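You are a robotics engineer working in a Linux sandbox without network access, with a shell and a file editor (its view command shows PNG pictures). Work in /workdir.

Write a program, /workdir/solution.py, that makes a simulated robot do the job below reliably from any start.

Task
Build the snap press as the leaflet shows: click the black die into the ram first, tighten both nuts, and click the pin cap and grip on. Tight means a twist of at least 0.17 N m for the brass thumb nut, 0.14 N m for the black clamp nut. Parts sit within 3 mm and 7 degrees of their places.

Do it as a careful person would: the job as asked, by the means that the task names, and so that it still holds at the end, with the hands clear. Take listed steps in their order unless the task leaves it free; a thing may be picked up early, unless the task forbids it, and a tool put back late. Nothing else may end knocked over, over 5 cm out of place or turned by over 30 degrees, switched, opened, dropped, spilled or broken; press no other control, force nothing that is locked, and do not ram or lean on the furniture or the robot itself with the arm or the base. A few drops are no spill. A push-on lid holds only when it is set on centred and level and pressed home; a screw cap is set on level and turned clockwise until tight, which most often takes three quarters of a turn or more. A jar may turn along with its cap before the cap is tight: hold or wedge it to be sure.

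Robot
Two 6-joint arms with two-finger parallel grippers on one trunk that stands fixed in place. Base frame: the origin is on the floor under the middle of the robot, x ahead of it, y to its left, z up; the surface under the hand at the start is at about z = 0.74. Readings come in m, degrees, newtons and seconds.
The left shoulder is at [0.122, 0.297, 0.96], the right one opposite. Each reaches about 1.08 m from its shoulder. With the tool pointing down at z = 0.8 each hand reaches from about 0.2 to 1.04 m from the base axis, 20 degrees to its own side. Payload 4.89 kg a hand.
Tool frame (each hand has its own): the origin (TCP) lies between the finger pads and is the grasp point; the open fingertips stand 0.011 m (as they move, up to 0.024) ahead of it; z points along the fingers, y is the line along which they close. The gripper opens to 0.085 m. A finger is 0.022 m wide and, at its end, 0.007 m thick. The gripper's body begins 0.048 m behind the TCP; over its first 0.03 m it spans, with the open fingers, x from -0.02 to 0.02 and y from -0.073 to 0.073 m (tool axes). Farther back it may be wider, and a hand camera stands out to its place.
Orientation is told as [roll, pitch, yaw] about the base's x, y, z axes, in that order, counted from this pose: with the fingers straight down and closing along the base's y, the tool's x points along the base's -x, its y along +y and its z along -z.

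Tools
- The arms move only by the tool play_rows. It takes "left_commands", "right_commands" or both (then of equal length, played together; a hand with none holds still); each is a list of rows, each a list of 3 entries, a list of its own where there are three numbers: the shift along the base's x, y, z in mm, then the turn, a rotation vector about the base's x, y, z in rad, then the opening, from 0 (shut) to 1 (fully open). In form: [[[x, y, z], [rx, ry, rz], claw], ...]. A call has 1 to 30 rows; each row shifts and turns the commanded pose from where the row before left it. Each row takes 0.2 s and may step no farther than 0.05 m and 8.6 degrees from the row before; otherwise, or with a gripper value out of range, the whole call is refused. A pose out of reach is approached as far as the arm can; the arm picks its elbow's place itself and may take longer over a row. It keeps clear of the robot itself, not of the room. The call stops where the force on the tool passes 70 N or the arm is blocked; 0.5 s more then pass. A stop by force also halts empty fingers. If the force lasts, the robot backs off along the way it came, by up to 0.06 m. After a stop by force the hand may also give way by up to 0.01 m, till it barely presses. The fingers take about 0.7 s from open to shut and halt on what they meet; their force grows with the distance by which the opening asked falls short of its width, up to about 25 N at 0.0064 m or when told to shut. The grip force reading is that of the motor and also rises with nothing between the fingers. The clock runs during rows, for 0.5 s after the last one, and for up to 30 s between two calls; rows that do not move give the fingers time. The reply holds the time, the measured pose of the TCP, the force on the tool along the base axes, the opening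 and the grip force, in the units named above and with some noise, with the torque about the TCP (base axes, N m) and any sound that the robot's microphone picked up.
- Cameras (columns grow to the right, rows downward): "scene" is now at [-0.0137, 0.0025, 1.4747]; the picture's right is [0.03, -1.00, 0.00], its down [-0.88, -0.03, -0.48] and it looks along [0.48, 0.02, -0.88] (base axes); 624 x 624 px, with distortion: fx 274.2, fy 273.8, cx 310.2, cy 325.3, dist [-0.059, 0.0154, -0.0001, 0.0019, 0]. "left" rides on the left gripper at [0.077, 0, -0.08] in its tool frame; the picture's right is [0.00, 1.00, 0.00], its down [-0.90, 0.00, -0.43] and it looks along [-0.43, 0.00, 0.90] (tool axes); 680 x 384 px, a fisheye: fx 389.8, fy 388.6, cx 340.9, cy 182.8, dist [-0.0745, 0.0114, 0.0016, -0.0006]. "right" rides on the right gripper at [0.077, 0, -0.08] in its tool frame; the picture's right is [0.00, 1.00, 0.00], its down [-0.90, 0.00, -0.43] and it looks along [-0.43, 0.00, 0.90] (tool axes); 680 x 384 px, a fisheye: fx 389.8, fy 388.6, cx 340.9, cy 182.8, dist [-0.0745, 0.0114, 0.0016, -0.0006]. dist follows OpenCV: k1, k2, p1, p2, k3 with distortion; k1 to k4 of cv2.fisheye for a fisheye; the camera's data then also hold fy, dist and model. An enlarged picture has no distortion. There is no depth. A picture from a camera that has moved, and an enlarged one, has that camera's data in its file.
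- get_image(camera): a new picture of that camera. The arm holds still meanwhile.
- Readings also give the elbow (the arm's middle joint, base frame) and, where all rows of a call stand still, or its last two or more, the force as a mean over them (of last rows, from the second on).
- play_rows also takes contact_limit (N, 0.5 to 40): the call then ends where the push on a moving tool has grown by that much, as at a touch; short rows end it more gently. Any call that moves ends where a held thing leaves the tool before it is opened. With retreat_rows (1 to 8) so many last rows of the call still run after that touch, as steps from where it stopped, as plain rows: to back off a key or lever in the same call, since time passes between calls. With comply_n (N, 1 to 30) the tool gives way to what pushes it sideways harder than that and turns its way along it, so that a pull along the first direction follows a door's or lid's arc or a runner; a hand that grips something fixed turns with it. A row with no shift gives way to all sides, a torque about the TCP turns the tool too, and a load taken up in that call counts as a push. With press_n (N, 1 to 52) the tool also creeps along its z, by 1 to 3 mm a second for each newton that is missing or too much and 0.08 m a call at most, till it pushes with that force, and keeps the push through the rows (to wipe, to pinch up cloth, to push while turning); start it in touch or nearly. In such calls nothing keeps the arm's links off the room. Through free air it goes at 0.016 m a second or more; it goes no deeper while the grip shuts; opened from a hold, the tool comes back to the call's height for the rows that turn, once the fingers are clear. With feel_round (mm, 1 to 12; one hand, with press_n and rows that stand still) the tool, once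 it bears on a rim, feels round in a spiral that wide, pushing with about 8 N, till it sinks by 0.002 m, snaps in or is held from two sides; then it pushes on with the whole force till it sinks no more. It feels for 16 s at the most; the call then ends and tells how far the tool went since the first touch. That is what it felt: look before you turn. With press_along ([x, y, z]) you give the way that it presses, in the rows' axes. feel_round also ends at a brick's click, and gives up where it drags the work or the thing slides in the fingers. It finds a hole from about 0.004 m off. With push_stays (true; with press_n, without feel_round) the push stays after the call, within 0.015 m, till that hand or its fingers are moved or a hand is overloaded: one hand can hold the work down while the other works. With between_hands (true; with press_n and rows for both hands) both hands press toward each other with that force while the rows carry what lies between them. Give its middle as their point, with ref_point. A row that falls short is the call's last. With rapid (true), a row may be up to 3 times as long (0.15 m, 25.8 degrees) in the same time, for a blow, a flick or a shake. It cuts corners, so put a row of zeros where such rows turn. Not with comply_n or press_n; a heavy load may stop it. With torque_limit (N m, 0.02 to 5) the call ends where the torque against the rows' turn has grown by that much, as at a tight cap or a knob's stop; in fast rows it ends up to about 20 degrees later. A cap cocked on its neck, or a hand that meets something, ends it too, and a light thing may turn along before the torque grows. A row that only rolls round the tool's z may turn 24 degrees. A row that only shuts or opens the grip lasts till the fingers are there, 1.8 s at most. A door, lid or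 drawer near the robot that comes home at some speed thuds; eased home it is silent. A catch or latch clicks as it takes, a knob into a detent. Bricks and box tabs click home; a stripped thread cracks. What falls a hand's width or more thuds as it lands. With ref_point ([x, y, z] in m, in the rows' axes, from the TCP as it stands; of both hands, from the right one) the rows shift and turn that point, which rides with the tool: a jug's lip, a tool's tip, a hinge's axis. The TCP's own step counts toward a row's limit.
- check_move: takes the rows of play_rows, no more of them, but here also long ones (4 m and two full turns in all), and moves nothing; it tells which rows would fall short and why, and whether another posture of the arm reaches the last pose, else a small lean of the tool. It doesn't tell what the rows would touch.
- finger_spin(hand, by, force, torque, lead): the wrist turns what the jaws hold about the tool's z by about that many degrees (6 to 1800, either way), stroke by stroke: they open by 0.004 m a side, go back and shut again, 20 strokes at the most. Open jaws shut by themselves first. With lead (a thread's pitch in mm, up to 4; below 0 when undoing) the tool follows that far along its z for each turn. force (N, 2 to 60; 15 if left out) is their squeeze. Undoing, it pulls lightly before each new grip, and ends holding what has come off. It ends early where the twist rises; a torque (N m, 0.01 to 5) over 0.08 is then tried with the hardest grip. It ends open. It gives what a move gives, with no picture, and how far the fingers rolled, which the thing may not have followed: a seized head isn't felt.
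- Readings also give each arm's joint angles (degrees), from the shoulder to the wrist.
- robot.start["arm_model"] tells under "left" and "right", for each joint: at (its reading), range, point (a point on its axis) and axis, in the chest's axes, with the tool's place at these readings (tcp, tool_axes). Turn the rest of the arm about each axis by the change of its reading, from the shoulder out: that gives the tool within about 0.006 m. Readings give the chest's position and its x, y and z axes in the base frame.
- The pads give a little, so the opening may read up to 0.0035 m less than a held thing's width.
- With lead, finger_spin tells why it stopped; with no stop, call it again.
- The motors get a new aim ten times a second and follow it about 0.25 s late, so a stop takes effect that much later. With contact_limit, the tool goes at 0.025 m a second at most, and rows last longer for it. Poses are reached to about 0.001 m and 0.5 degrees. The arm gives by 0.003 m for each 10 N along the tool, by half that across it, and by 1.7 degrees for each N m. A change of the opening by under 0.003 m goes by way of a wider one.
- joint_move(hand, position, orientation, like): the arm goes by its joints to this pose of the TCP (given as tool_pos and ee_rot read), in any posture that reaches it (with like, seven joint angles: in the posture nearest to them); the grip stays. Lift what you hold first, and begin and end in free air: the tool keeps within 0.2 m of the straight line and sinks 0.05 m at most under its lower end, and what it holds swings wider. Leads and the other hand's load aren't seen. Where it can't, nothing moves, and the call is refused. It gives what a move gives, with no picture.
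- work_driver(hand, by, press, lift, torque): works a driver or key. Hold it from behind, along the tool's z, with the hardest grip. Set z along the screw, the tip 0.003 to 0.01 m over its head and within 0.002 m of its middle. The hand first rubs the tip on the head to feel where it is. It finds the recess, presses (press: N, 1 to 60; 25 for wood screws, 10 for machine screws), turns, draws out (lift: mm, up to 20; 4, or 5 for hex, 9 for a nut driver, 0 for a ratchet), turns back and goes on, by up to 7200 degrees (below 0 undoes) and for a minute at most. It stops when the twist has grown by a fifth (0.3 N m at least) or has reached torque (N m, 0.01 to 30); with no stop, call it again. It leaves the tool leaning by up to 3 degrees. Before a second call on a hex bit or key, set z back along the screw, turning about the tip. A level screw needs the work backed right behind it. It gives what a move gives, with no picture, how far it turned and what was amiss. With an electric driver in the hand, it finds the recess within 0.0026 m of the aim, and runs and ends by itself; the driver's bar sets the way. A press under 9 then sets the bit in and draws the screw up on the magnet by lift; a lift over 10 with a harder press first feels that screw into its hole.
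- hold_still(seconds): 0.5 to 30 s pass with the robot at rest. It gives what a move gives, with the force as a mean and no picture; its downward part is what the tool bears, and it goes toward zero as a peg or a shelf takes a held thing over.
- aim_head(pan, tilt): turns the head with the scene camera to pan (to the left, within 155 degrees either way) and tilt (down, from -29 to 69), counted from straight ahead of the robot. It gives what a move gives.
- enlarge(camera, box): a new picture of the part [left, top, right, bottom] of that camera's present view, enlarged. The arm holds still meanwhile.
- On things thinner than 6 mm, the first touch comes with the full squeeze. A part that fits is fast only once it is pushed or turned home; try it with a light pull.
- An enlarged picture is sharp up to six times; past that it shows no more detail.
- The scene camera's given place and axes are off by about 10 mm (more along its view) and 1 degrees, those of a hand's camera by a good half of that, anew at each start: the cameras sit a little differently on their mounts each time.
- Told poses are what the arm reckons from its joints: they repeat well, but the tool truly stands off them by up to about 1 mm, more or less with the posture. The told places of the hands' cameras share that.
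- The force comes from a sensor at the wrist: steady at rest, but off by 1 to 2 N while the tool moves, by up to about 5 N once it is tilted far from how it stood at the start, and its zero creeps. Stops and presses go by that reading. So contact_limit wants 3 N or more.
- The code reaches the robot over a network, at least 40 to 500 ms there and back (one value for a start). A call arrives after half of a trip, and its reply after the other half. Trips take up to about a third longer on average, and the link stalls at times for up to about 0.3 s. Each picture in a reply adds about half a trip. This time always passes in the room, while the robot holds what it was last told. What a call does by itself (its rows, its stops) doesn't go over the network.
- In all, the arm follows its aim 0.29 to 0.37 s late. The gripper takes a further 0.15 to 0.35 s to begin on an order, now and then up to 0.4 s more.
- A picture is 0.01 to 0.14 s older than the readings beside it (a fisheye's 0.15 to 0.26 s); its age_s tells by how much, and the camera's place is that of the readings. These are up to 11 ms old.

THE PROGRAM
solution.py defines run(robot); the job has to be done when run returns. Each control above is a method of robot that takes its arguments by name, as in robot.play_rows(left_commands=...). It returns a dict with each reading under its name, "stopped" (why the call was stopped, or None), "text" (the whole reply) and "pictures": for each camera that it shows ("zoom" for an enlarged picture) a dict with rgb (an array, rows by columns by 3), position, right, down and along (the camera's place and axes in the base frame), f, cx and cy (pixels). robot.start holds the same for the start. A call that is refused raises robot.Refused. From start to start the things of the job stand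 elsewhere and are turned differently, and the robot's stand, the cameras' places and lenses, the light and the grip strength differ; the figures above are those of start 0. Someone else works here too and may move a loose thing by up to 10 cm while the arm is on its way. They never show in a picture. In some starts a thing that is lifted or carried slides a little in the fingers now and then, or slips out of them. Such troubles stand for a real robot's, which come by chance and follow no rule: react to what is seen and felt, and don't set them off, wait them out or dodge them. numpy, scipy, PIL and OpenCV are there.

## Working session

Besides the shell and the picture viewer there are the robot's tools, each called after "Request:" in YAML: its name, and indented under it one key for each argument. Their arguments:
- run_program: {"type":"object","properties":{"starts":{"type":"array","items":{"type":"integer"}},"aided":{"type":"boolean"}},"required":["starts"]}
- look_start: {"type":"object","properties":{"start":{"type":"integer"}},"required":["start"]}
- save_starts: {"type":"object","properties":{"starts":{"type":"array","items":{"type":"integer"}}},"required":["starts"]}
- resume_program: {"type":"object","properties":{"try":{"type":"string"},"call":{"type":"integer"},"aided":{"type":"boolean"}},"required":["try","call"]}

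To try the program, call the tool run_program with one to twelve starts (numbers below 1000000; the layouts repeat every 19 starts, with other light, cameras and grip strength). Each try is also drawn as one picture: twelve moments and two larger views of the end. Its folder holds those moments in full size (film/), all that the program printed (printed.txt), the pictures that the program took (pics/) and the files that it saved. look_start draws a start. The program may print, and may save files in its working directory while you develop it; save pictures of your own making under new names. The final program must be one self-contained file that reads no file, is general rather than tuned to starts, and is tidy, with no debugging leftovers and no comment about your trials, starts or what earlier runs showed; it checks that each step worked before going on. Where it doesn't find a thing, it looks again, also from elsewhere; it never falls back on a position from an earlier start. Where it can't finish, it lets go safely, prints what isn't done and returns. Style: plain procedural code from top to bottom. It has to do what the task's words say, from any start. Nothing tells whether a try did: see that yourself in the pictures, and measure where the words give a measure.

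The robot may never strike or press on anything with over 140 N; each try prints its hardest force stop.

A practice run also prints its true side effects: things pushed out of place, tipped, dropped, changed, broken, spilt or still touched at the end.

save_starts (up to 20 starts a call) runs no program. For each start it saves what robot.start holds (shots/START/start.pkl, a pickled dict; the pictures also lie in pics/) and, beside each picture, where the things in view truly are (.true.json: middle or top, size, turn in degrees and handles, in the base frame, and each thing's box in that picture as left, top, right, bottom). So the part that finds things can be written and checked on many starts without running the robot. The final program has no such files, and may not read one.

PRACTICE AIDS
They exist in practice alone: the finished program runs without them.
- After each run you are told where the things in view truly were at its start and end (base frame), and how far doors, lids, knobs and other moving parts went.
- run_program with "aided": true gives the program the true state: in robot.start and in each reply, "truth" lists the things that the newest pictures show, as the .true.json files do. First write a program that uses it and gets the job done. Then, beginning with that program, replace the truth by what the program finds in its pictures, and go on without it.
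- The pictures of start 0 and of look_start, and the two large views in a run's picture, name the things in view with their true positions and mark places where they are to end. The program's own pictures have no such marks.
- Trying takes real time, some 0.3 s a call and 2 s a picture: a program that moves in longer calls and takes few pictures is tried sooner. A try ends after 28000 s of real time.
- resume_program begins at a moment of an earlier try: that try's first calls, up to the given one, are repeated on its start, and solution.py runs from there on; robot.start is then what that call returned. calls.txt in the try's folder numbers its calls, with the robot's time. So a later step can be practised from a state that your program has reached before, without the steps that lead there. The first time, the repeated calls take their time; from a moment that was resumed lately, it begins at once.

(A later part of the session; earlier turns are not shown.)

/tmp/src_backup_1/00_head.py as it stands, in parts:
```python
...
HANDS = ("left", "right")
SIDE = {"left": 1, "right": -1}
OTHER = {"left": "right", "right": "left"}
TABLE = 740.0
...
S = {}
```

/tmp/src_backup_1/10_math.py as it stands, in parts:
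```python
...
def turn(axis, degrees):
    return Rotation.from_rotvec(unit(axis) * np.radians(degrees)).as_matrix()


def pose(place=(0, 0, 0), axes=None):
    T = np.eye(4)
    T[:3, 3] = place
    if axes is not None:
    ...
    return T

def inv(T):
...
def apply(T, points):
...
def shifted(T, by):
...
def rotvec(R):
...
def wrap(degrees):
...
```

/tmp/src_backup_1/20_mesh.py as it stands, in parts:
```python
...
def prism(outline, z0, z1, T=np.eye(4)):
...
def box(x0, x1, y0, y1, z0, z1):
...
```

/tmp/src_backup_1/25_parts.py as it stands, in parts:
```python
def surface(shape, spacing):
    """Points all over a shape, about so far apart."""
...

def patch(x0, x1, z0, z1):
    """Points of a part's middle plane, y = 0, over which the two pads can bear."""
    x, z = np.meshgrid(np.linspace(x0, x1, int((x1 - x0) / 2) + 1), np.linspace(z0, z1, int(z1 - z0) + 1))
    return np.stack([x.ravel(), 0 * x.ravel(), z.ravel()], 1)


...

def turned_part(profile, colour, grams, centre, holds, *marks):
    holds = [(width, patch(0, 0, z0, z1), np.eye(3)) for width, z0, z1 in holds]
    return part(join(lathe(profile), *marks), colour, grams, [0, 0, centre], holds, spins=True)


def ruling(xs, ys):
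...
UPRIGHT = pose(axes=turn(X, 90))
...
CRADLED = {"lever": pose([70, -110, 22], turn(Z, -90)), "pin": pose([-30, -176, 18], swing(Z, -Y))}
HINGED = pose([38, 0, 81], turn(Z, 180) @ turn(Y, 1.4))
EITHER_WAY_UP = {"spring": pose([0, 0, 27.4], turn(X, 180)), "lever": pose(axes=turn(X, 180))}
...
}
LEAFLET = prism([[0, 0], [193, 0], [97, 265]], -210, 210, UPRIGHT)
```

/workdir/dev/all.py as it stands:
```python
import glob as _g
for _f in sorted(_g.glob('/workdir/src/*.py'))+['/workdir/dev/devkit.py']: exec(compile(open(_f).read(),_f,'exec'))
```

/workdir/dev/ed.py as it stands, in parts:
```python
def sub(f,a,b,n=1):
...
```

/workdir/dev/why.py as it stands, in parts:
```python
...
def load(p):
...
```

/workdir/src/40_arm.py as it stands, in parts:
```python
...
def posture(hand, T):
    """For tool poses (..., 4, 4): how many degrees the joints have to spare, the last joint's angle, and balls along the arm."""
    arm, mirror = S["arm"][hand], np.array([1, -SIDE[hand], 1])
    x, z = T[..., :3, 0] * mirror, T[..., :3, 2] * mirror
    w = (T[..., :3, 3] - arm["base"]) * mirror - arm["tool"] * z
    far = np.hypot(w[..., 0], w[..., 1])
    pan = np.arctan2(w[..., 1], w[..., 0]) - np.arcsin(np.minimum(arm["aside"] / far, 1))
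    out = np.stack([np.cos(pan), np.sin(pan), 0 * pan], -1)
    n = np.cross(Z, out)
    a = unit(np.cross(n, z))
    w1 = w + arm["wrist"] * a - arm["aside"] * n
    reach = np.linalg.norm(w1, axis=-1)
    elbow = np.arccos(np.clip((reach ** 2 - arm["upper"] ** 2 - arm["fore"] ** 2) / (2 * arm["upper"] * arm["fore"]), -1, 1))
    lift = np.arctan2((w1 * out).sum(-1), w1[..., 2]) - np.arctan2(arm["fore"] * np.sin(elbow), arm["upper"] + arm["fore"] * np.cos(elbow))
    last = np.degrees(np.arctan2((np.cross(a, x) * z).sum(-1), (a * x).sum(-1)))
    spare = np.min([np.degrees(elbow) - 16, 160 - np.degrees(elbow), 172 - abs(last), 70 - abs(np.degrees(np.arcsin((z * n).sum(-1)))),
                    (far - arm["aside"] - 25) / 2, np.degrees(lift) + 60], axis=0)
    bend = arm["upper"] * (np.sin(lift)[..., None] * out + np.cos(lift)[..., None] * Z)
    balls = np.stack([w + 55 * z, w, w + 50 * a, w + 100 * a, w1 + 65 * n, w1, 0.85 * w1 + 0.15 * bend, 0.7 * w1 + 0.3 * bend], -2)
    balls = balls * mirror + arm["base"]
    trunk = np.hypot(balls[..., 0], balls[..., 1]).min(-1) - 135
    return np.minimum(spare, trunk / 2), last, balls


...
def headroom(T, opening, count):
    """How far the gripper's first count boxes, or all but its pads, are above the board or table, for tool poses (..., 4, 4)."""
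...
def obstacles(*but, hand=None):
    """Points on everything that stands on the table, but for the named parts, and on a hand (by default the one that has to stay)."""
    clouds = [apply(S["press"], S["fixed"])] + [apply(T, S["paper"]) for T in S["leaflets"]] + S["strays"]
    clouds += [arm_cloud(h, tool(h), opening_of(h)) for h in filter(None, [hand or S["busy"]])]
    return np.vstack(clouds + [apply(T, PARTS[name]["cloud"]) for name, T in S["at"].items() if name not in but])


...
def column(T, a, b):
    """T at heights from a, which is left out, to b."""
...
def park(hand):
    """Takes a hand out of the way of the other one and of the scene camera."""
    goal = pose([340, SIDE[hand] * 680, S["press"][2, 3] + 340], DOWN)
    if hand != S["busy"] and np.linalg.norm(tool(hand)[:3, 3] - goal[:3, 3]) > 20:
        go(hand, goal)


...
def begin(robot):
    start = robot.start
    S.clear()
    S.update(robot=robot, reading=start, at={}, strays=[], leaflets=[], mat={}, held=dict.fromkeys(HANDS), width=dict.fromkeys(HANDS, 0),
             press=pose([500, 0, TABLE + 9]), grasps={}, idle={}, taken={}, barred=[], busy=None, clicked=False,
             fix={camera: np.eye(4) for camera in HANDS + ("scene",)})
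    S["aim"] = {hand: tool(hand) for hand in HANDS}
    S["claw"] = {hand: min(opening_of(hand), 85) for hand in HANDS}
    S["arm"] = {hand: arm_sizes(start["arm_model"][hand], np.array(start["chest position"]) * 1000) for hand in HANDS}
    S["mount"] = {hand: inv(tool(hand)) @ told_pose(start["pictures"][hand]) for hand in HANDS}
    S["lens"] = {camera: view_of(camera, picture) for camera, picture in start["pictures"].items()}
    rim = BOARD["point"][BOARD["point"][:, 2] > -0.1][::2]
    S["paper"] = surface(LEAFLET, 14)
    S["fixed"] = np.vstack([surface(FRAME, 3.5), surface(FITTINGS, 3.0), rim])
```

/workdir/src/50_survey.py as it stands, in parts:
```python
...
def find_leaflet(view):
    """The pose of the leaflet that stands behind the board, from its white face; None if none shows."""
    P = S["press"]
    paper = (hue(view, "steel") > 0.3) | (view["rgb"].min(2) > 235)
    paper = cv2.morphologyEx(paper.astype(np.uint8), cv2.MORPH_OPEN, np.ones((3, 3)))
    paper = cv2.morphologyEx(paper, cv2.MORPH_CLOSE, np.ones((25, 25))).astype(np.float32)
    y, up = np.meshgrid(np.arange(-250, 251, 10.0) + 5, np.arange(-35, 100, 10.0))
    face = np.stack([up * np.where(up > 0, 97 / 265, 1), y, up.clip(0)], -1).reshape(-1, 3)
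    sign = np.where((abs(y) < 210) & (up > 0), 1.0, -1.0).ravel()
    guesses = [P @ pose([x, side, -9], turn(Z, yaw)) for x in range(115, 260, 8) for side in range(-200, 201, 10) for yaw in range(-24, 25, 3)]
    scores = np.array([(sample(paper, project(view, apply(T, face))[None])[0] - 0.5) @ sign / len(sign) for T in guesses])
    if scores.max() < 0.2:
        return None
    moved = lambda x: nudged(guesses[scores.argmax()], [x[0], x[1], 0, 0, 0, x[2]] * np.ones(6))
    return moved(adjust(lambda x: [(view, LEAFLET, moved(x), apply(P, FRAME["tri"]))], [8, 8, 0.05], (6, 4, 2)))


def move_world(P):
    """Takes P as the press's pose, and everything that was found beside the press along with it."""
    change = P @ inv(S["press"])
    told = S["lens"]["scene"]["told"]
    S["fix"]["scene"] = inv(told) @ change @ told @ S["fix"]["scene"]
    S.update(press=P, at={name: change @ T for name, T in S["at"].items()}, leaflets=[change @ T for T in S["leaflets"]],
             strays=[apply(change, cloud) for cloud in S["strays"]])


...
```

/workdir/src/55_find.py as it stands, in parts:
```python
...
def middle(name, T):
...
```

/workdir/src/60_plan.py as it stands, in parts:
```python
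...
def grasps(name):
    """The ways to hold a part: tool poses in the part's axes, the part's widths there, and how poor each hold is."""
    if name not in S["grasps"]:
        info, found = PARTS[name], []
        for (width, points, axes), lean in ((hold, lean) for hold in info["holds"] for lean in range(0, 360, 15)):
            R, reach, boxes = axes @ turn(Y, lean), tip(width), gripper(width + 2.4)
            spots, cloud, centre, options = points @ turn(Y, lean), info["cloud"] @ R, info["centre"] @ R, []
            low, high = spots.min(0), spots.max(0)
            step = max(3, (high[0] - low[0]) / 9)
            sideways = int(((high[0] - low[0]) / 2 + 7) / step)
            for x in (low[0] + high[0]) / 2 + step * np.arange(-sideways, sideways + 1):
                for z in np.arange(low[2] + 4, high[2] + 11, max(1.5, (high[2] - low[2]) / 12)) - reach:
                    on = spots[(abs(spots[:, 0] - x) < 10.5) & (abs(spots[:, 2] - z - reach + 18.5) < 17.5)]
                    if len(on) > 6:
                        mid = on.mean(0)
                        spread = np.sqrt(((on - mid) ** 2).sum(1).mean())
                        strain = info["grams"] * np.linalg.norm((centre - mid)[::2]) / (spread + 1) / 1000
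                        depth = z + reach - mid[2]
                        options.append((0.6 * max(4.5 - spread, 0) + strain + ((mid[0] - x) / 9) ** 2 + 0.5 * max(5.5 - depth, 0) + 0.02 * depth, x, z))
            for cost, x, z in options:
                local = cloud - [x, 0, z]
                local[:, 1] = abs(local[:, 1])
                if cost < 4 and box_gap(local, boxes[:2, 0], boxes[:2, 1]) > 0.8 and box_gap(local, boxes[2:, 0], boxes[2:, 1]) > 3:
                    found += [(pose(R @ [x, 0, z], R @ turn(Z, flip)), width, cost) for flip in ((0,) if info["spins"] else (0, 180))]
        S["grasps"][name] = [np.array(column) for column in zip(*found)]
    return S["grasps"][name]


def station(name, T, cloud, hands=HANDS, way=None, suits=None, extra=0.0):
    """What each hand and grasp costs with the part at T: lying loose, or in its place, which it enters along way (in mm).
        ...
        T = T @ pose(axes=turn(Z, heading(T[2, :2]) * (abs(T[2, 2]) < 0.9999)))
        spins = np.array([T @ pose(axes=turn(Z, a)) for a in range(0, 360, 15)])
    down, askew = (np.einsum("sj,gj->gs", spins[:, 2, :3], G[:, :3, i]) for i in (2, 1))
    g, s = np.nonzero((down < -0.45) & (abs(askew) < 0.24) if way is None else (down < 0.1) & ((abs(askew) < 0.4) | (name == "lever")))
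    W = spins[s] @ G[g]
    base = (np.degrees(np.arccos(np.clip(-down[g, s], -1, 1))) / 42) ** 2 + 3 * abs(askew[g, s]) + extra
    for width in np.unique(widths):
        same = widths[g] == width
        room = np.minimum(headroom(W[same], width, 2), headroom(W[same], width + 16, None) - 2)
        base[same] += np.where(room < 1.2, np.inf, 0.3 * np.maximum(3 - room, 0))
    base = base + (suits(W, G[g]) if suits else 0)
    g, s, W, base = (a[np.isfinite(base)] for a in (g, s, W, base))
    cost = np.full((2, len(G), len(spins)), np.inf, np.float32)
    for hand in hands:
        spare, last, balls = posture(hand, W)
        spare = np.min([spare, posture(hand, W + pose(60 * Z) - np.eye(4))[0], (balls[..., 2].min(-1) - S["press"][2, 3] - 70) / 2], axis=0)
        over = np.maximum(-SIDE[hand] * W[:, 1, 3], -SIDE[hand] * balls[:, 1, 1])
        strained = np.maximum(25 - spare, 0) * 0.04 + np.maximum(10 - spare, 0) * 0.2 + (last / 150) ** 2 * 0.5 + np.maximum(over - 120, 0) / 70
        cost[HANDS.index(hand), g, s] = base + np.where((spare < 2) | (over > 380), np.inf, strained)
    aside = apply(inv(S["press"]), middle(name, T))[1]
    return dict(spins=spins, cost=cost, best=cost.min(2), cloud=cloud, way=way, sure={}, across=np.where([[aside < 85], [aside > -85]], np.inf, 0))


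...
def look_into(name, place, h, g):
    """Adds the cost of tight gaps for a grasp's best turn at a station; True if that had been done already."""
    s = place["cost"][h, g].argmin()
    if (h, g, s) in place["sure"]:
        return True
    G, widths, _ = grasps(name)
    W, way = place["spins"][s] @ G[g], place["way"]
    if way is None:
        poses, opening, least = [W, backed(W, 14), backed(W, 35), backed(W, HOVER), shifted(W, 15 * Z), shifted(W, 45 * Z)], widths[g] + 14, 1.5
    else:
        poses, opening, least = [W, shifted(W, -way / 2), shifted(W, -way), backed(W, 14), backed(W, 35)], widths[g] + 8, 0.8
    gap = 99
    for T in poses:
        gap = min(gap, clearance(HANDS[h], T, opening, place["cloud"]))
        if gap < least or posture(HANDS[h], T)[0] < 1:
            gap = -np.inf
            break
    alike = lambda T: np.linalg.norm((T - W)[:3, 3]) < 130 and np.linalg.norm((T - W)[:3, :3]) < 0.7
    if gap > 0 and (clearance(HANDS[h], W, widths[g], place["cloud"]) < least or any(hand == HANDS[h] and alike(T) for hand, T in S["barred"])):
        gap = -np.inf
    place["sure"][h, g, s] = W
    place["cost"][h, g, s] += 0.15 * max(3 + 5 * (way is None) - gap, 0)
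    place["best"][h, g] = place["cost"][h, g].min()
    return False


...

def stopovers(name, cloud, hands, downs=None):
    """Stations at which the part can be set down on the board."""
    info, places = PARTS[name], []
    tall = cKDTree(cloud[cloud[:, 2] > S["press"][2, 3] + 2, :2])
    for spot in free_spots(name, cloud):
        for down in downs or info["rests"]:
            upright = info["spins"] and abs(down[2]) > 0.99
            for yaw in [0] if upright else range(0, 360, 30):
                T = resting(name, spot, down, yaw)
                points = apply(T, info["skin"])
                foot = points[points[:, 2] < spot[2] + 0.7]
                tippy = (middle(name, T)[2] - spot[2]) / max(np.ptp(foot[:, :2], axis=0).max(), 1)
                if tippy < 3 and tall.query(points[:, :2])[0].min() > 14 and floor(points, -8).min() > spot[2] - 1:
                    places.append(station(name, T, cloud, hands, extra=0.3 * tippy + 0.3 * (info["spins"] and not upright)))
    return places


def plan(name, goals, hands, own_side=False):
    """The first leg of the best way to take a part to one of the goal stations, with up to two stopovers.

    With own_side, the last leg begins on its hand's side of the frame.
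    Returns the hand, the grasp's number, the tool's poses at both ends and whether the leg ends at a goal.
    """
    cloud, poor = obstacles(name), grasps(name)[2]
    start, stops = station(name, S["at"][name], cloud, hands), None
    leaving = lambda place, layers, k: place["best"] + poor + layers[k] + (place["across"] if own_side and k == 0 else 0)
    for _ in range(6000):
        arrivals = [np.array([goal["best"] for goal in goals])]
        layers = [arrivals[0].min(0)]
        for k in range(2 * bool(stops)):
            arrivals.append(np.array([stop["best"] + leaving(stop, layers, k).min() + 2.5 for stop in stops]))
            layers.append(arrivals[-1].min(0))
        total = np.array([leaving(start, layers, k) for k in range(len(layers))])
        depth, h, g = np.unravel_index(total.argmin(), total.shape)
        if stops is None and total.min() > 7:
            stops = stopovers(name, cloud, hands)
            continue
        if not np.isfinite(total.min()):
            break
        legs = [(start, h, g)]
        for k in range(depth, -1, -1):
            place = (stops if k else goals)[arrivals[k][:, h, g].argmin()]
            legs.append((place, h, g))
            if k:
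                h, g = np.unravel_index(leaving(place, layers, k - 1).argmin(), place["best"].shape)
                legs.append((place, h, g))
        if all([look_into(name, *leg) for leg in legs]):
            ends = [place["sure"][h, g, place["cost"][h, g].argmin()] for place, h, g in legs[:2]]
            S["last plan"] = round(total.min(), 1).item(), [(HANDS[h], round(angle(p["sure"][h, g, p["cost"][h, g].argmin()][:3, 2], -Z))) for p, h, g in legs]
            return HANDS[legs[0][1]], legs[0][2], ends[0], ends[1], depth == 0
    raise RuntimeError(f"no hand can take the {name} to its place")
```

View /workdir/pics/a.png

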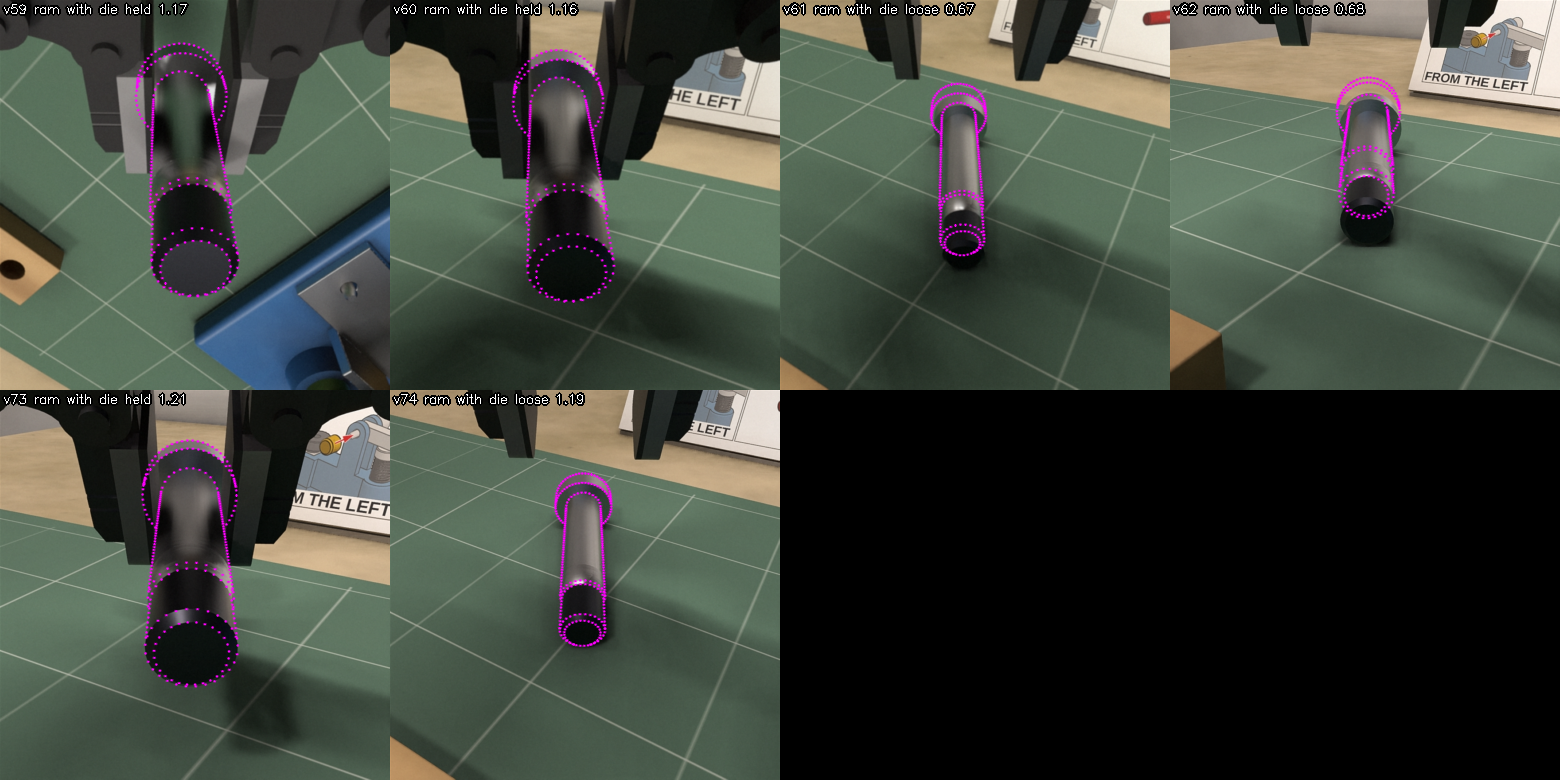

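```bash
cd /workdir; for d in runs/04[34]_start*; do [ -f $d/log.txt ] || continue; echo "$d $(grep 'confirm head' $d/log.txt | sed 's/  */ /g' | cut -d' ' -f11-30 | tail -1) | $(grep 'fit head' $d/log.txt | sed 's/  */ /g'| tail -1 | cut -d'[' -f3 | cut -d']' -f1) | spring $(grep 'slid spring' $d/log.txt | sed 's/  */ /g' | tail -1 | cut -d'[' -f4 | cut -d']' -f1)  | ram $(grep 'slid ram' $d/log.txt | sed 's/  */ /g' | tail -1 | cut -d'[' -f3,4 | cut -c1-50)"; done; grep -h -B3 "slid ram" runs/04[34]_start*/log.txt | grep play_rows | sed 's/  */ /g' | cut -c1-150
```

```text
runs/043_start0  |  | spring   | ram 
runs/043_start1  |  | spring   | ram 
runs/043_start10  |  | spring   | ram 
runs/043_start12 [-49.09 0.4 73.85] off seat [ 0.63 0.43 -0.55] tilt 0.7 yaw 0.0 | -49.01 0.43 73.24 | spring -48.37 0.22 107.6   | ram -0.08 -0.34 0.29] origin [-50.61 0.86 146.79] load
runs/043_start4 [-50.18 0.14 74.89] off seat [-0.41 0.08 0.38] tilt 0.6 yaw -0.1 | -48.66 -0.5 73.22 | spring -49.6 1.26 109.36  | ram  0.47 0.63 -0.85] origin [-50.37 2.18 146.6 ] load
runs/043_start6  |  | spring   | ram 
runs/043_start8 [-48.52 -0.83 73.87] off seat [ 1.23 -0.76 -0.55] tilt 0.7 yaw -0.1 | -47.26 -0.07 73.01 | spring -49.4 0.64 107.21  | ram -1.22 0.99 -0.66] origin [-51.46 -0.64 145.87] loa
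runs/044_start0 [-49.69 -1.04 73.62] off seat [ 0.01 -1.07 -0.71] tilt 0.8 yaw -0.0 |  | spring   | ram 
runs/044_start1 [-49.19 -1.56 75.14] off seat [ 0.66 -1.69 0.49] tilt 0.4 yaw -0.1 |  | spring -49.46 -1.76 107.58  | ram -1.67 1.82 -0.43] origin [-51.39 -0.23 147.42] loa
runs/044_start10 [-50.02 -1.01 74.12] off seat [-0.25 -1.15 -0.36] tilt 0.6 yaw -0.1 | -47.85 -1.15 73.46 | spring -49.65 -0.97 107.91  | ram -0.79 0.14 -0.14] origin [-51.77 -0.55 146.59] loa
runs/044_start13 [-49.53 0.47 73.89] off seat [ 0.23 0.4 -0.59] tilt 0.6 yaw -0.1 | -49.4 -0.69 73.61 | spring -50.18 0.68 107.82  | ram  0.43 -0.59 0.02] origin [-49.2 -0.13 146.55] load
runs/044_start18  |  | spring   | ram 
runs/044_start2 [-49.16 0.45 73.69] off seat [ 0.49 0.5 -0.53] tilt 0.9 yaw 0.1 |  | spring -49.75 -0.29 108.06  | ram -0.22 -0.06 -0.43] origin [-49.97 -0.4 146.03] loa
runs/044_start5 [-49.63 0.25 74.26] off seat [ 0.1 0.28 -0.17] tilt 0.7 yaw 0.1 | -48.62 -0.22 74.23 | spring -49.37 0.63 107.81  | ram -0.03 -0.39 -0.77] origin [-49.89 -0.01 146.06] lo
runs/044_start6 [-50.26 -1.01 74.36] off seat [-0.44 -1.05 -0.23] tilt 0.5 yaw -0.1 | -48.48 -1.27 72.89 | spring -50.33 -1.79 107.65  | ram -0.14 0.21 -0.84] origin [-50.05 -1.78 146.19] loa
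runs/044_start7  |  | spring   | ram 
runs/044_start9 [-49.51 -0.57 73.04] off seat [ 0.23 -0.56 -1.39] tilt 0.7 yaw 0.1 | -48.03 -0.22 73.57 | spring -49.44 0.18 107.48  | ram 0.03 0.32 1.39] origin [-49.19 0.28 147.21] load 
 [375 871s] play_rows right {'contact_limit': 8} at [-64.09 -2.94 187.23] F [-3. 1.7 -1.9] M [-0.22 -0.3 -0.2 ] op 26.0 {}
 [376 877s] play_rows right {'contact_limit': 8} at [-63.99 -3.14 150.83] F [-2.5 0.9 0.3] M [-0.28 -0.38 -0.21] op 26.0 {'stopped': 'stopped in row 2
 [434 936s] play_rows left {'contact_limit': 8} at [-63.14 8.41 188.23] F [-0.6 5.6 -2.4] M [-0.68 -0.1 -0.44] op 25.6 {}
 [435 942s] play_rows left {'contact_limit': 8} at [-62.54 8.7 150.13] F [-0.7 5.9 2. ] M [-0.7 -0.18 -0.48] op 25.6 {}
 [381 878s] play_rows left {'contact_limit': 8} at [-65.81 4.52 189.22] F [ 0.8 1.4 -1.9] M [-0.04 0.11 -0.08] op 25.5 {}
 [382 884s] play_rows left {'contact_limit': 8} at [-65.11 4.61 151.62] F [0.6 2.8 2.3] M [-0.03 -0.04 -0.11] op 25.5 {}
 [382 950s] play_rows left {'contact_limit': 11.2} at [-62.91 7.68 228.33] F [ 1.1 -0.7 -2.7] M [ 0.09 0.01 -0.04] op 25.6 {'stopped': 'stopped in row
 [383 962s] play_rows left {'press_n': 8, 'press_along': [0.0071, 0.0048, -1.0], 'feel_round': 3} at [-63.91 7.78 151.83] F [ 0.36 -0.26 1.72] M [ 0.0
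 [384 979s] play_rows left {'press_n': 8, 'press_along': [0.0071, 0.0048, -1.0], 'feel_round': 3} at [-65.51 9.19 150.43] F [-0.24 -1.5 5.4 ] M [ 0.13
 [456 1146s] play_rows left {'contact_limit': 8} at [-63.96 7.31 190.83] F [ 0.8 -0.1 0.6] M [0.22 0.35 0. ] op 25.5 {}
 [457 1152s] play_rows left {'contact_limit': 8} at [-63.66 8.11 153.13] F [0.3 0.5 5.3] M [ 0.16 0.24 -0.01] op 25.5 {}
 [361 828s] play_rows left {'contact_limit': 8} at [-66.11 8.83 189.45] F [ 0.1 0.5 -2.8] M [-0.17 -0.35 0.07] op 25.6 {}
 [362 834s] play_rows left {'contact_limit': 8} at [-65.21 8.83 151.75] F [2.8 0.7 4.3] M [-0.22 -0.23 -0.03] op 25.6 {}
 [367 868s] play_rows left {'contact_limit': 8} at [-63.35 4.45 187.93] F [-0.1 0.7 -2.6] M [-0.09 -0.06 -0.05] op 25.6 {}
 [368 875s] play_rows left {'contact_limit': 8} at [-62.65 4.75 149.73] F [-1. 1.6 2.8] M [-0.09 -0.13 -0.06] op 25.6 {}
 [360 865s] play_rows left {'contact_limit': 8} at [-63.55 6. 187.89] F [-0.8 4.2 0.8] M [-0.32 0.19 -0.36] op 25.6 {}
 [361 872s] play_rows left {'contact_limit': 8} at [-63.05 6.3 150.49] F [-0.6 4.8 5.9] M [-0.41 0.16 -0.39] op 25.6 {}
 [391 965s] play_rows right {'contact_limit': 8} at [-63.29 -8.22 188.31] F [-1.9 -0.6 -0.2] M [-0.07 -0.31 -0.11] op 25.6 {}
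 [392 971s] play_rows right {'contact_limit': 8} at [-63.09 -8.32 151.11] F [-2.2 -0.6 5.6] M [-0.06 -0.34 -0.12] op 25.6 {}
 [474 1228s] play_rows right {'contact_limit': 8} at [-63.38 -8.23 188.4 ] F [-1.8 1.3 -0.3] M [-0.22 -0.12 -0.19] op 25.6 {}
 [475 1234s] play_rows right {'contact_limit': 8} at [-63.38 -8.23 152.3 ] F [-1.4 1.5 1.9] M [-0.17 -0.16 -0.17] op 25.6 {'stopped': 'stopped in row 
```

```bash
cd /workdir; cat > /tmp/y.py <<'E'
exec(open('dev/why.py').read())
import glob
for d in sorted(glob.glob('runs/04[34]_start*')):
    if not os.path.exists(d+'/marks.pkl') or not os.path.exists(d+'/step0.state'): continue
    load(d+'/step0.state'); M=pickle.load(open(d+'/marks.pkl','rb')); ys={h:[] for h in HANDS}
    for i,n,T,t in M:
        if t.startswith('held') and n in('black die','brass die','thumb nut','clamp nut','cap','spring','grip'):
            v=pickle.load(open(f'{d}/v{i}.pkl','rb')); ys[v['camera']].append(middle(n,inv(v['tool'])@T))
    print(d[5:],*[f"{h[0]} y {np.mean(ys[h],0)[1] if ys[h] else 9:.2f} n{len(ys[h])} fix {S['fix'][h][:3,3]} {np.degrees(rotvec(S['fix'][h][:3,:3]))} |" for h in HANDS])
E
python3 /tmp/y.py
```

```text
043_start10 l y -0.85 n4 fix [  4.58   2.22 -12.53] [ 0.49 -0.85 -0.78] | r y 9.00 n0 fix [-0.82 -6.24 -6.77] [ 0.1  -0.25 -0.88] |
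043_start12 l y 0.28 n9 fix [-3.29  1.04 12.31] [ 0.19 -0.34  0.33] | r y 0.27 n8 fix [ 1.77 -2.44  0.12] [ 0.25 -0.27 -0.04] |
043_start4 l y -0.01 n4 fix [2.1  0.17 4.73] [-0.16  0.33 -0.45] | r y -1.25 n12 fix [-2.9  -0.72 11.78] [0.13 0.2  0.17] |
043_start6 l y 9.00 n0 fix [  0.97   7.18 -13.  ] [ 0.04 -0.15 -0.57] | r y -0.82 n2 fix [ 2.38  3.79 -6.22] [-0.88 -0.25 -0.55] |
043_start8 l y -1.09 n8 fix [ 2.78  3.63 -8.4 ] [ 0.02  0.21 -0.51] | r y -0.04 n8 fix [-8.57  0.46  3.91] [ 0.33 -0.28 -0.91] |
044_start0 l y -1.26 n5 fix [ 0.59  5.24 13.38] [0.79 0.18 0.1 ] | r y -1.15 n2 fix [-2.14 -0.16 19.72] [-0.24 -0.32 -0.01] |
044_start1 l y -1.20 n8 fix [0.03 8.44 8.14] [ 0.21 -0.36 -0.37] | r y 0.00 n4 fix [  1.28  -4.04 -11.91] [-0.24  0.12  0.63] |
044_start10 l y -0.95 n8 fix [  4.57   2.3  -12.75] [ 0.5  -0.86 -0.76] | r y -0.79 n10 fix [-1.3  -6.19 -7.11] [ 0.11 -0.2  -0.86] |
044_start13 l y 0.32 n8 fix [  2.79  -9.53 -12.65] [ 0.24 -0.25  0.63] | r y 0.68 n8 fix [ 0.11 -3.45  0.87] [ 0.4   0.08 -0.37] |
044_start18 l y 9.00 n0 fix [  2.35   2.12 -11.31] [ 0.45 -0.43  0.7 ] | r y 9.00 n0 fix [ 2.11  3.64 -2.56] [0.43 0.66 0.12] |
044_start2 l y -0.20 n2 fix [-5.99 -5.52  4.97] [-0.14  0.1   0.26] | r y -0.31 n8 fix [-1.02  4.84 -4.22] [-0.09 -0.57  0.35] |
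044_start5 l y 0.62 n4 fix [1.91 3.92 3.44] [-0.32  0.27  0.04] | r y 0.54 n12 fix [ -7.6   -0.85 -13.5 ] [ 0.22  0.32 -0.36] |
044_start6 l y 0.02 n23 fix [  1.45   6.9  -12.55] [ 0.02 -0.24 -0.54] | r y -0.76 n8 fix [ 2.22  3.35 -6.11] [-0.93 -0.19 -0.48] |
044_start7 l y -0.15 n2 fix [ 0.86 -1.34 -7.92] [0.01 0.12 0.3 ] | r y 9.00 n0 fix [ 1.54 -1.69 -4.55] [ 0.34  0.55 -0.34] |
044_start9 l y -0.04 n12 fix [ -2.5    0.46 -10.61] [-0.13  0.02  0.22] | r y 0.54 n6 fix [ 6.69 -2.19 -4.04] [ 0.1  -0.32  0.35] |
```

```bash
cd /workdir; cp -r src /tmp/src_044; cat > /tmp/ed1.py <<'E'
exec(open('dev/ed.py').read())
# ---- parts
sub('src/25_parts.py','''def patch(x0, x1, z0, z1):
    """Points of a part's middle plane, y = 0, over which the two pads can bear."""
    x, z = np.meshgrid(np.linspace(x0, x1, int((x1 - x0) / 2) + 1), np.linspace(z0, z1, int(z1 - z0) + 1))
    return np.stack([x.ravel(), 0 * x.ravel(), z.ravel()], 1)
''','''def patch(x0, x1, z0, z1, y=0.0):
    """Points of the plane halfway between the two pads over which they can bear."""
    x, z = np.meshgrid(np.linspace(x0, x1, int((x1 - x0) / 2) + 1), np.linspace(z0, z1, int(z1 - z0) + 1))
    return np.stack([x.ravel(), np.full(x.size, y), z.ravel()], 1)
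''') if 'def patch' in open('src/25_parts.py').read() else sub('src/20_mesh.py','xxx','')
sub('src/25_parts.py','''def turned_part(profile, colour, grams, centre, holds, *marks):
    holds = [(width, patch(0, 0, z0, z1), np.eye(3)) for width, z0, z1 in holds]
''','''def turned_part(profile, colour, grams, centre, holds, *marks):
    """A round part, held across its axis as holds say (width, from, to) or, if it is short and stiff, from end to end."""
    holds, length = [(width, patch(0, 0, z0, z1), np.eye(3)) for width, z0, z1 in holds], max(z for _, z in profile)
    holds += [(length, patch(-2, 2, -2, 2, length / 2), turn(X, 90))] * (length <= 60 and colour != "steel")
''')
sub('src/25_parts.py','''HINGED = ''','''CLAMPED = pose([-49.3, 0, 73.3], turn(Y, -1))  # The head hangs a little on its column.
HINGED = ''')
sub('src/25_parts.py','''LEAFLET = prism([[0, 0], [193, 0], [97, 265]], -210, 210, UPRIGHT)
''','''LEAFLET = prism([[0, 0], [193, 0], [97, 265]], -210, 210, UPRIGHT)
STAND = box(100, 148, -450, 450, TABLE, 815)
''')
# ---- arm
sub('src/40_arm.py','''    spare = np.min([np.degrees(elbow) - 16, 160 - np.degrees(elbow), 172 - abs(last), 70 - abs(np.degrees(np.arcsin((z * n).sum(-1)))),
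                    (far - arm["aside"] - 25) / 2, np.degrees(lift) + 60], axis=0)
''','''    nod, twist = wrap(np.degrees(np.arctan2((z * out).sum(-1), z[..., 2]) - lift - elbow) - 45), np.degrees(np.arcsin((z * n).sum(-1)))
    spare = np.min([np.degrees(elbow) - 16, 158 - np.degrees(elbow), nod + 135, 70 - twist, twist + 56, 172 - abs(last),
                    (far - arm["aside"] - 25) / 2, np.degrees(lift) + 50], axis=0)
''')
sub('src/40_arm.py','''    trunk = np.hypot(balls[..., 0], balls[..., 1]).min(-1) - 135
    return np.minimum(spare, trunk / 2), last, balls
''','''    trunk, shoulder = (np.linalg.norm(balls[..., :2] - at, axis=-1).min(-1) for at in (0, S["arm"][OTHER[hand]]["base"][:2]))
    return np.min([spare, (trunk - 135) / 2, (shoulder - 305) / 2], axis=0), last, balls
''')
sub('src/40_arm.py','''[apply(S["press"], S["fixed"])] + [apply(T, S["paper"]) for T in S["leaflets"]] + S["strays"]''','''[apply(S["press"], S["fixed"]), S["stand"]] + [apply(T, S["paper"]) for T in S["leaflets"]]''')
sub('src/40_arm.py','pose([340, SIDE[hand] * 680,','pose([480, SIDE[hand] * 690,')
sub('src/40_arm.py','at={}, strays=[], ','at={}, ')
sub('src/40_arm.py','''    S["paper"] = surface(LEAFLET, 14)
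''','''    S["paper"], S["stand"] = surface(LEAFLET, 14), surface(STAND, 20)
''')
sub('src/50_survey.py','''leaflets=[change @ T for T in S["leaflets"]],
             strays=[apply(change, cloud) for cloud in S["strays"]])''','''leaflets=[change @ T for T in S["leaflets"]])''')
# ---- plan
sub('src/60_plan.py','''        for (width, points, axes), lean in ((hold, lean) for hold in info["holds"] for lean in range(0, 360, 15)):
''','''        for (width, points, axes), lean in ((hold, lean) for hold in info["holds"] for lean in range(0, 360, 15)):
            endwise = info["spins"] and axes[2, 2] < 0.5
            if endwise and lean:
                continue
''')
sub('src/60_plan.py','''                local = cloud - [x, 0, z]
''','''                local = cloud - [x, low[1], z]
''')
sub('src/60_plan.py','''                    found += [(pose(R @ [x, 0, z], R @ turn(Z, flip)), width, cost) for flip in ((0,) if info["spins"] else (0, 180))]
''','''                    flips = (0,) if info["spins"] and not endwise else (0, 180)
                    found += [(pose(R @ [x, low[1], z], R @ turn(Z, flip)), width, cost + endwise) for flip in flips]
''')
sub('src/60_plan.py','''headroom(W[same], width + 16, None) - 2)''','''headroom(W[same], width + 9, None) - 2)''')
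sub('src/60_plan.py','(over > 380)','(over > 330)')
sub('src/60_plan.py','''shifted(W, 45 * Z)], widths[g] + 14, 1.5''','''shifted(W, 45 * Z)], widths[g] + 7, 1.8''')
sub('src/60_plan.py','''    place["cost"][h, g, s] += 0.15 * max(3 + 5 * (way is None) - gap, 0)
''','''    place["cost"][h, g, s] += 0.15 * max(3 + 7 * (way is None) - gap, 0) + 0.5 * max(5 * (way is None) - gap, 0) if gap > 0 else np.inf
''')
sub('src/60_plan.py','''def stopovers(name, cloud, hands, downs=None):
    """Stations at which the part can be set down on the board."""''','''def stopovers(name, cloud, hands, downs=None, drop=0):
    """Stations at which the part can be set down on the board, or let go of drop mm above it."""''')
sub('src/60_plan.py','''places.append(station(name, T, cloud, hands,''','''places.append(station(name, shifted(T, drop * Z), cloud, hands,''')
sub('src/60_plan.py','''    Returns the hand, the grasp's number, the tool's poses at both ends and whether the leg ends at a goal.
''','''    Returns the hand, the grasp's number, the tool's poses at both ends and whether the leg ends at a goal; None if there is no way.
''')
sub('src/60_plan.py','''    start, stops = station(name, S["at"][name], cloud, hands), None
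''','''    start, stops, drops = station(name, S["at"][name], cloud, hands), [], [0, 6]
''')
sub('src/60_plan.py','''        if stops is None and total.min() > 7:
            stops = stopovers(name, cloud, hands)
            continue
        if not np.isfinite(total.min()):
            break
''','''        if drops and np.isfinite(start["best"]).any() and total.min() > (7 if len(drops) == 2 else 40):
            stops = stopovers(name, cloud, hands, drop=drops.pop(0))
            continue
        if not np.isfinite(total.min()):
            break
''')
sub('src/60_plan.py','''    raise RuntimeError(f"no hand can take the {name} to its place")
''','''    return None
''')
E
python3 /tmp/ed1.py; grep -n "def patch" -A4 src/*.py | head; grep -n strays src/*.py dev/*.py | head
```

```text
src/25_parts.py:12:def patch(x0, x1, z0, z1, y=0.0):
src/25_parts.py-13-    """Points of the plane halfway between the two pads over which they can bear."""
src/25_parts.py-14-    x, z = np.meshgrid(np.linspace(x0, x1, int((x1 - x0) / 2) + 1), np.linspace(z0, z1, int(z1 - z0) + 1))
src/25_parts.py-15-    return np.stack([x.ravel(), np.full(x.size, y), z.ravel()], 1)
src/25_parts.py-16-
dev/gather.py:3:    S['strays']=[np.array(t['centre'])*1000+corners(-np.ones(3),np.ones(3))*max(t['size'])*400 for n,t in T.items() if n in TRUE.values()]
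```

```bash
cd /workdir; diff -r /tmp/src_044 src | grep -c '^[<>]'; sed -n '/^def plan/,$p' src/60_plan.py; cat runs/044_start6/log.txt | sed -n '149,164p' | cut -c1-160 | grep -v '\^\^'
```

```text
64
def plan(name, goals, hands, own_side=False):
    """The first leg of the best way to take a part to one of the goal stations, with up to two stopovers.

    With own_side, the last leg begins on its hand's side of the frame.
    Returns the hand, the grasp's number, the tool's poses at both ends and whether the leg ends at a goal; None if there is no way.
    """
    cloud, poor = obstacles(name), grasps(name)[2]
    start, stops, drops = station(name, S["at"][name], cloud, hands), [], [0, 6]
    leaving = lambda place, layers, k: place["best"] + poor + layers[k] + (place["across"] if own_side and k == 0 else 0)
    for _ in range(6000):
        arrivals = [np.array([goal["best"] for goal in goals])]
        layers = [arrivals[0].min(0)]
        for k in range(2 * bool(stops)):
            arrivals.append(np.array([stop["best"] + leaving(stop, layers, k).min() + 2.5 for stop in stops]))
            layers.append(arrivals[-1].min(0))
        total = np.array([leaving(start, layers, k) for k in range(len(layers))])
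        depth, h, g = np.unravel_index(total.argmin(), total.shape)
        if drops and np.isfinite(start["best"]).any() and total.min() > (7 if len(drops) == 2 else 40):
            stops = stopovers(name, cloud, hands, drop=drops.pop(0))
            continue
        if not np.isfinite(total.min()):
            break
        legs = [(start, h, g)]
        for k in range(depth, -1, -1):
            place = (stops if k else goals)[arrivals[k][:, h, g].argmin()]
            legs.append((place, h, g))
            if k:
                h, g = np.unravel_index(leaving(place, layers, k - 1).argmin(), place["best"].shape)
                legs.append((place, h, g))
        if all([look_into(name, *leg) for leg in legs]):
            ends = [place["sure"][h, g, place["cost"][h, g].argmin()] for place, h, g in legs[:2]]
            S["last plan"] = round(total.min(), 1).item(), [(HANDS[h], round(angle(p["sure"][h, g, p["cost"][h, g].argmin()][:3, 2], -Z))) for p, h, g in legs]
            return HANDS[legs[0][1]], legs[0][2], ends[0], ends[1], depth == 0
    return None
Traceback (most recent call last):
  File "solution.py", line 2140, in attempt
    try: action(); return True
  File "solution.py", line 1939, in click_cap
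    install("cap", click_in, lambda: seat_stations("cap", ["left"], leaning(-Y, 40)))
  File "solution.py", line 1719, in install
    if not carry(hand, look):
  File "solution.py", line 1531, in carry
    go(hand, W)
  File "solution.py", line 812, in go
    raise RuntimeError(f"the {hand} hand finds no clear way")
RuntimeError: the left hand finds no clear way
```

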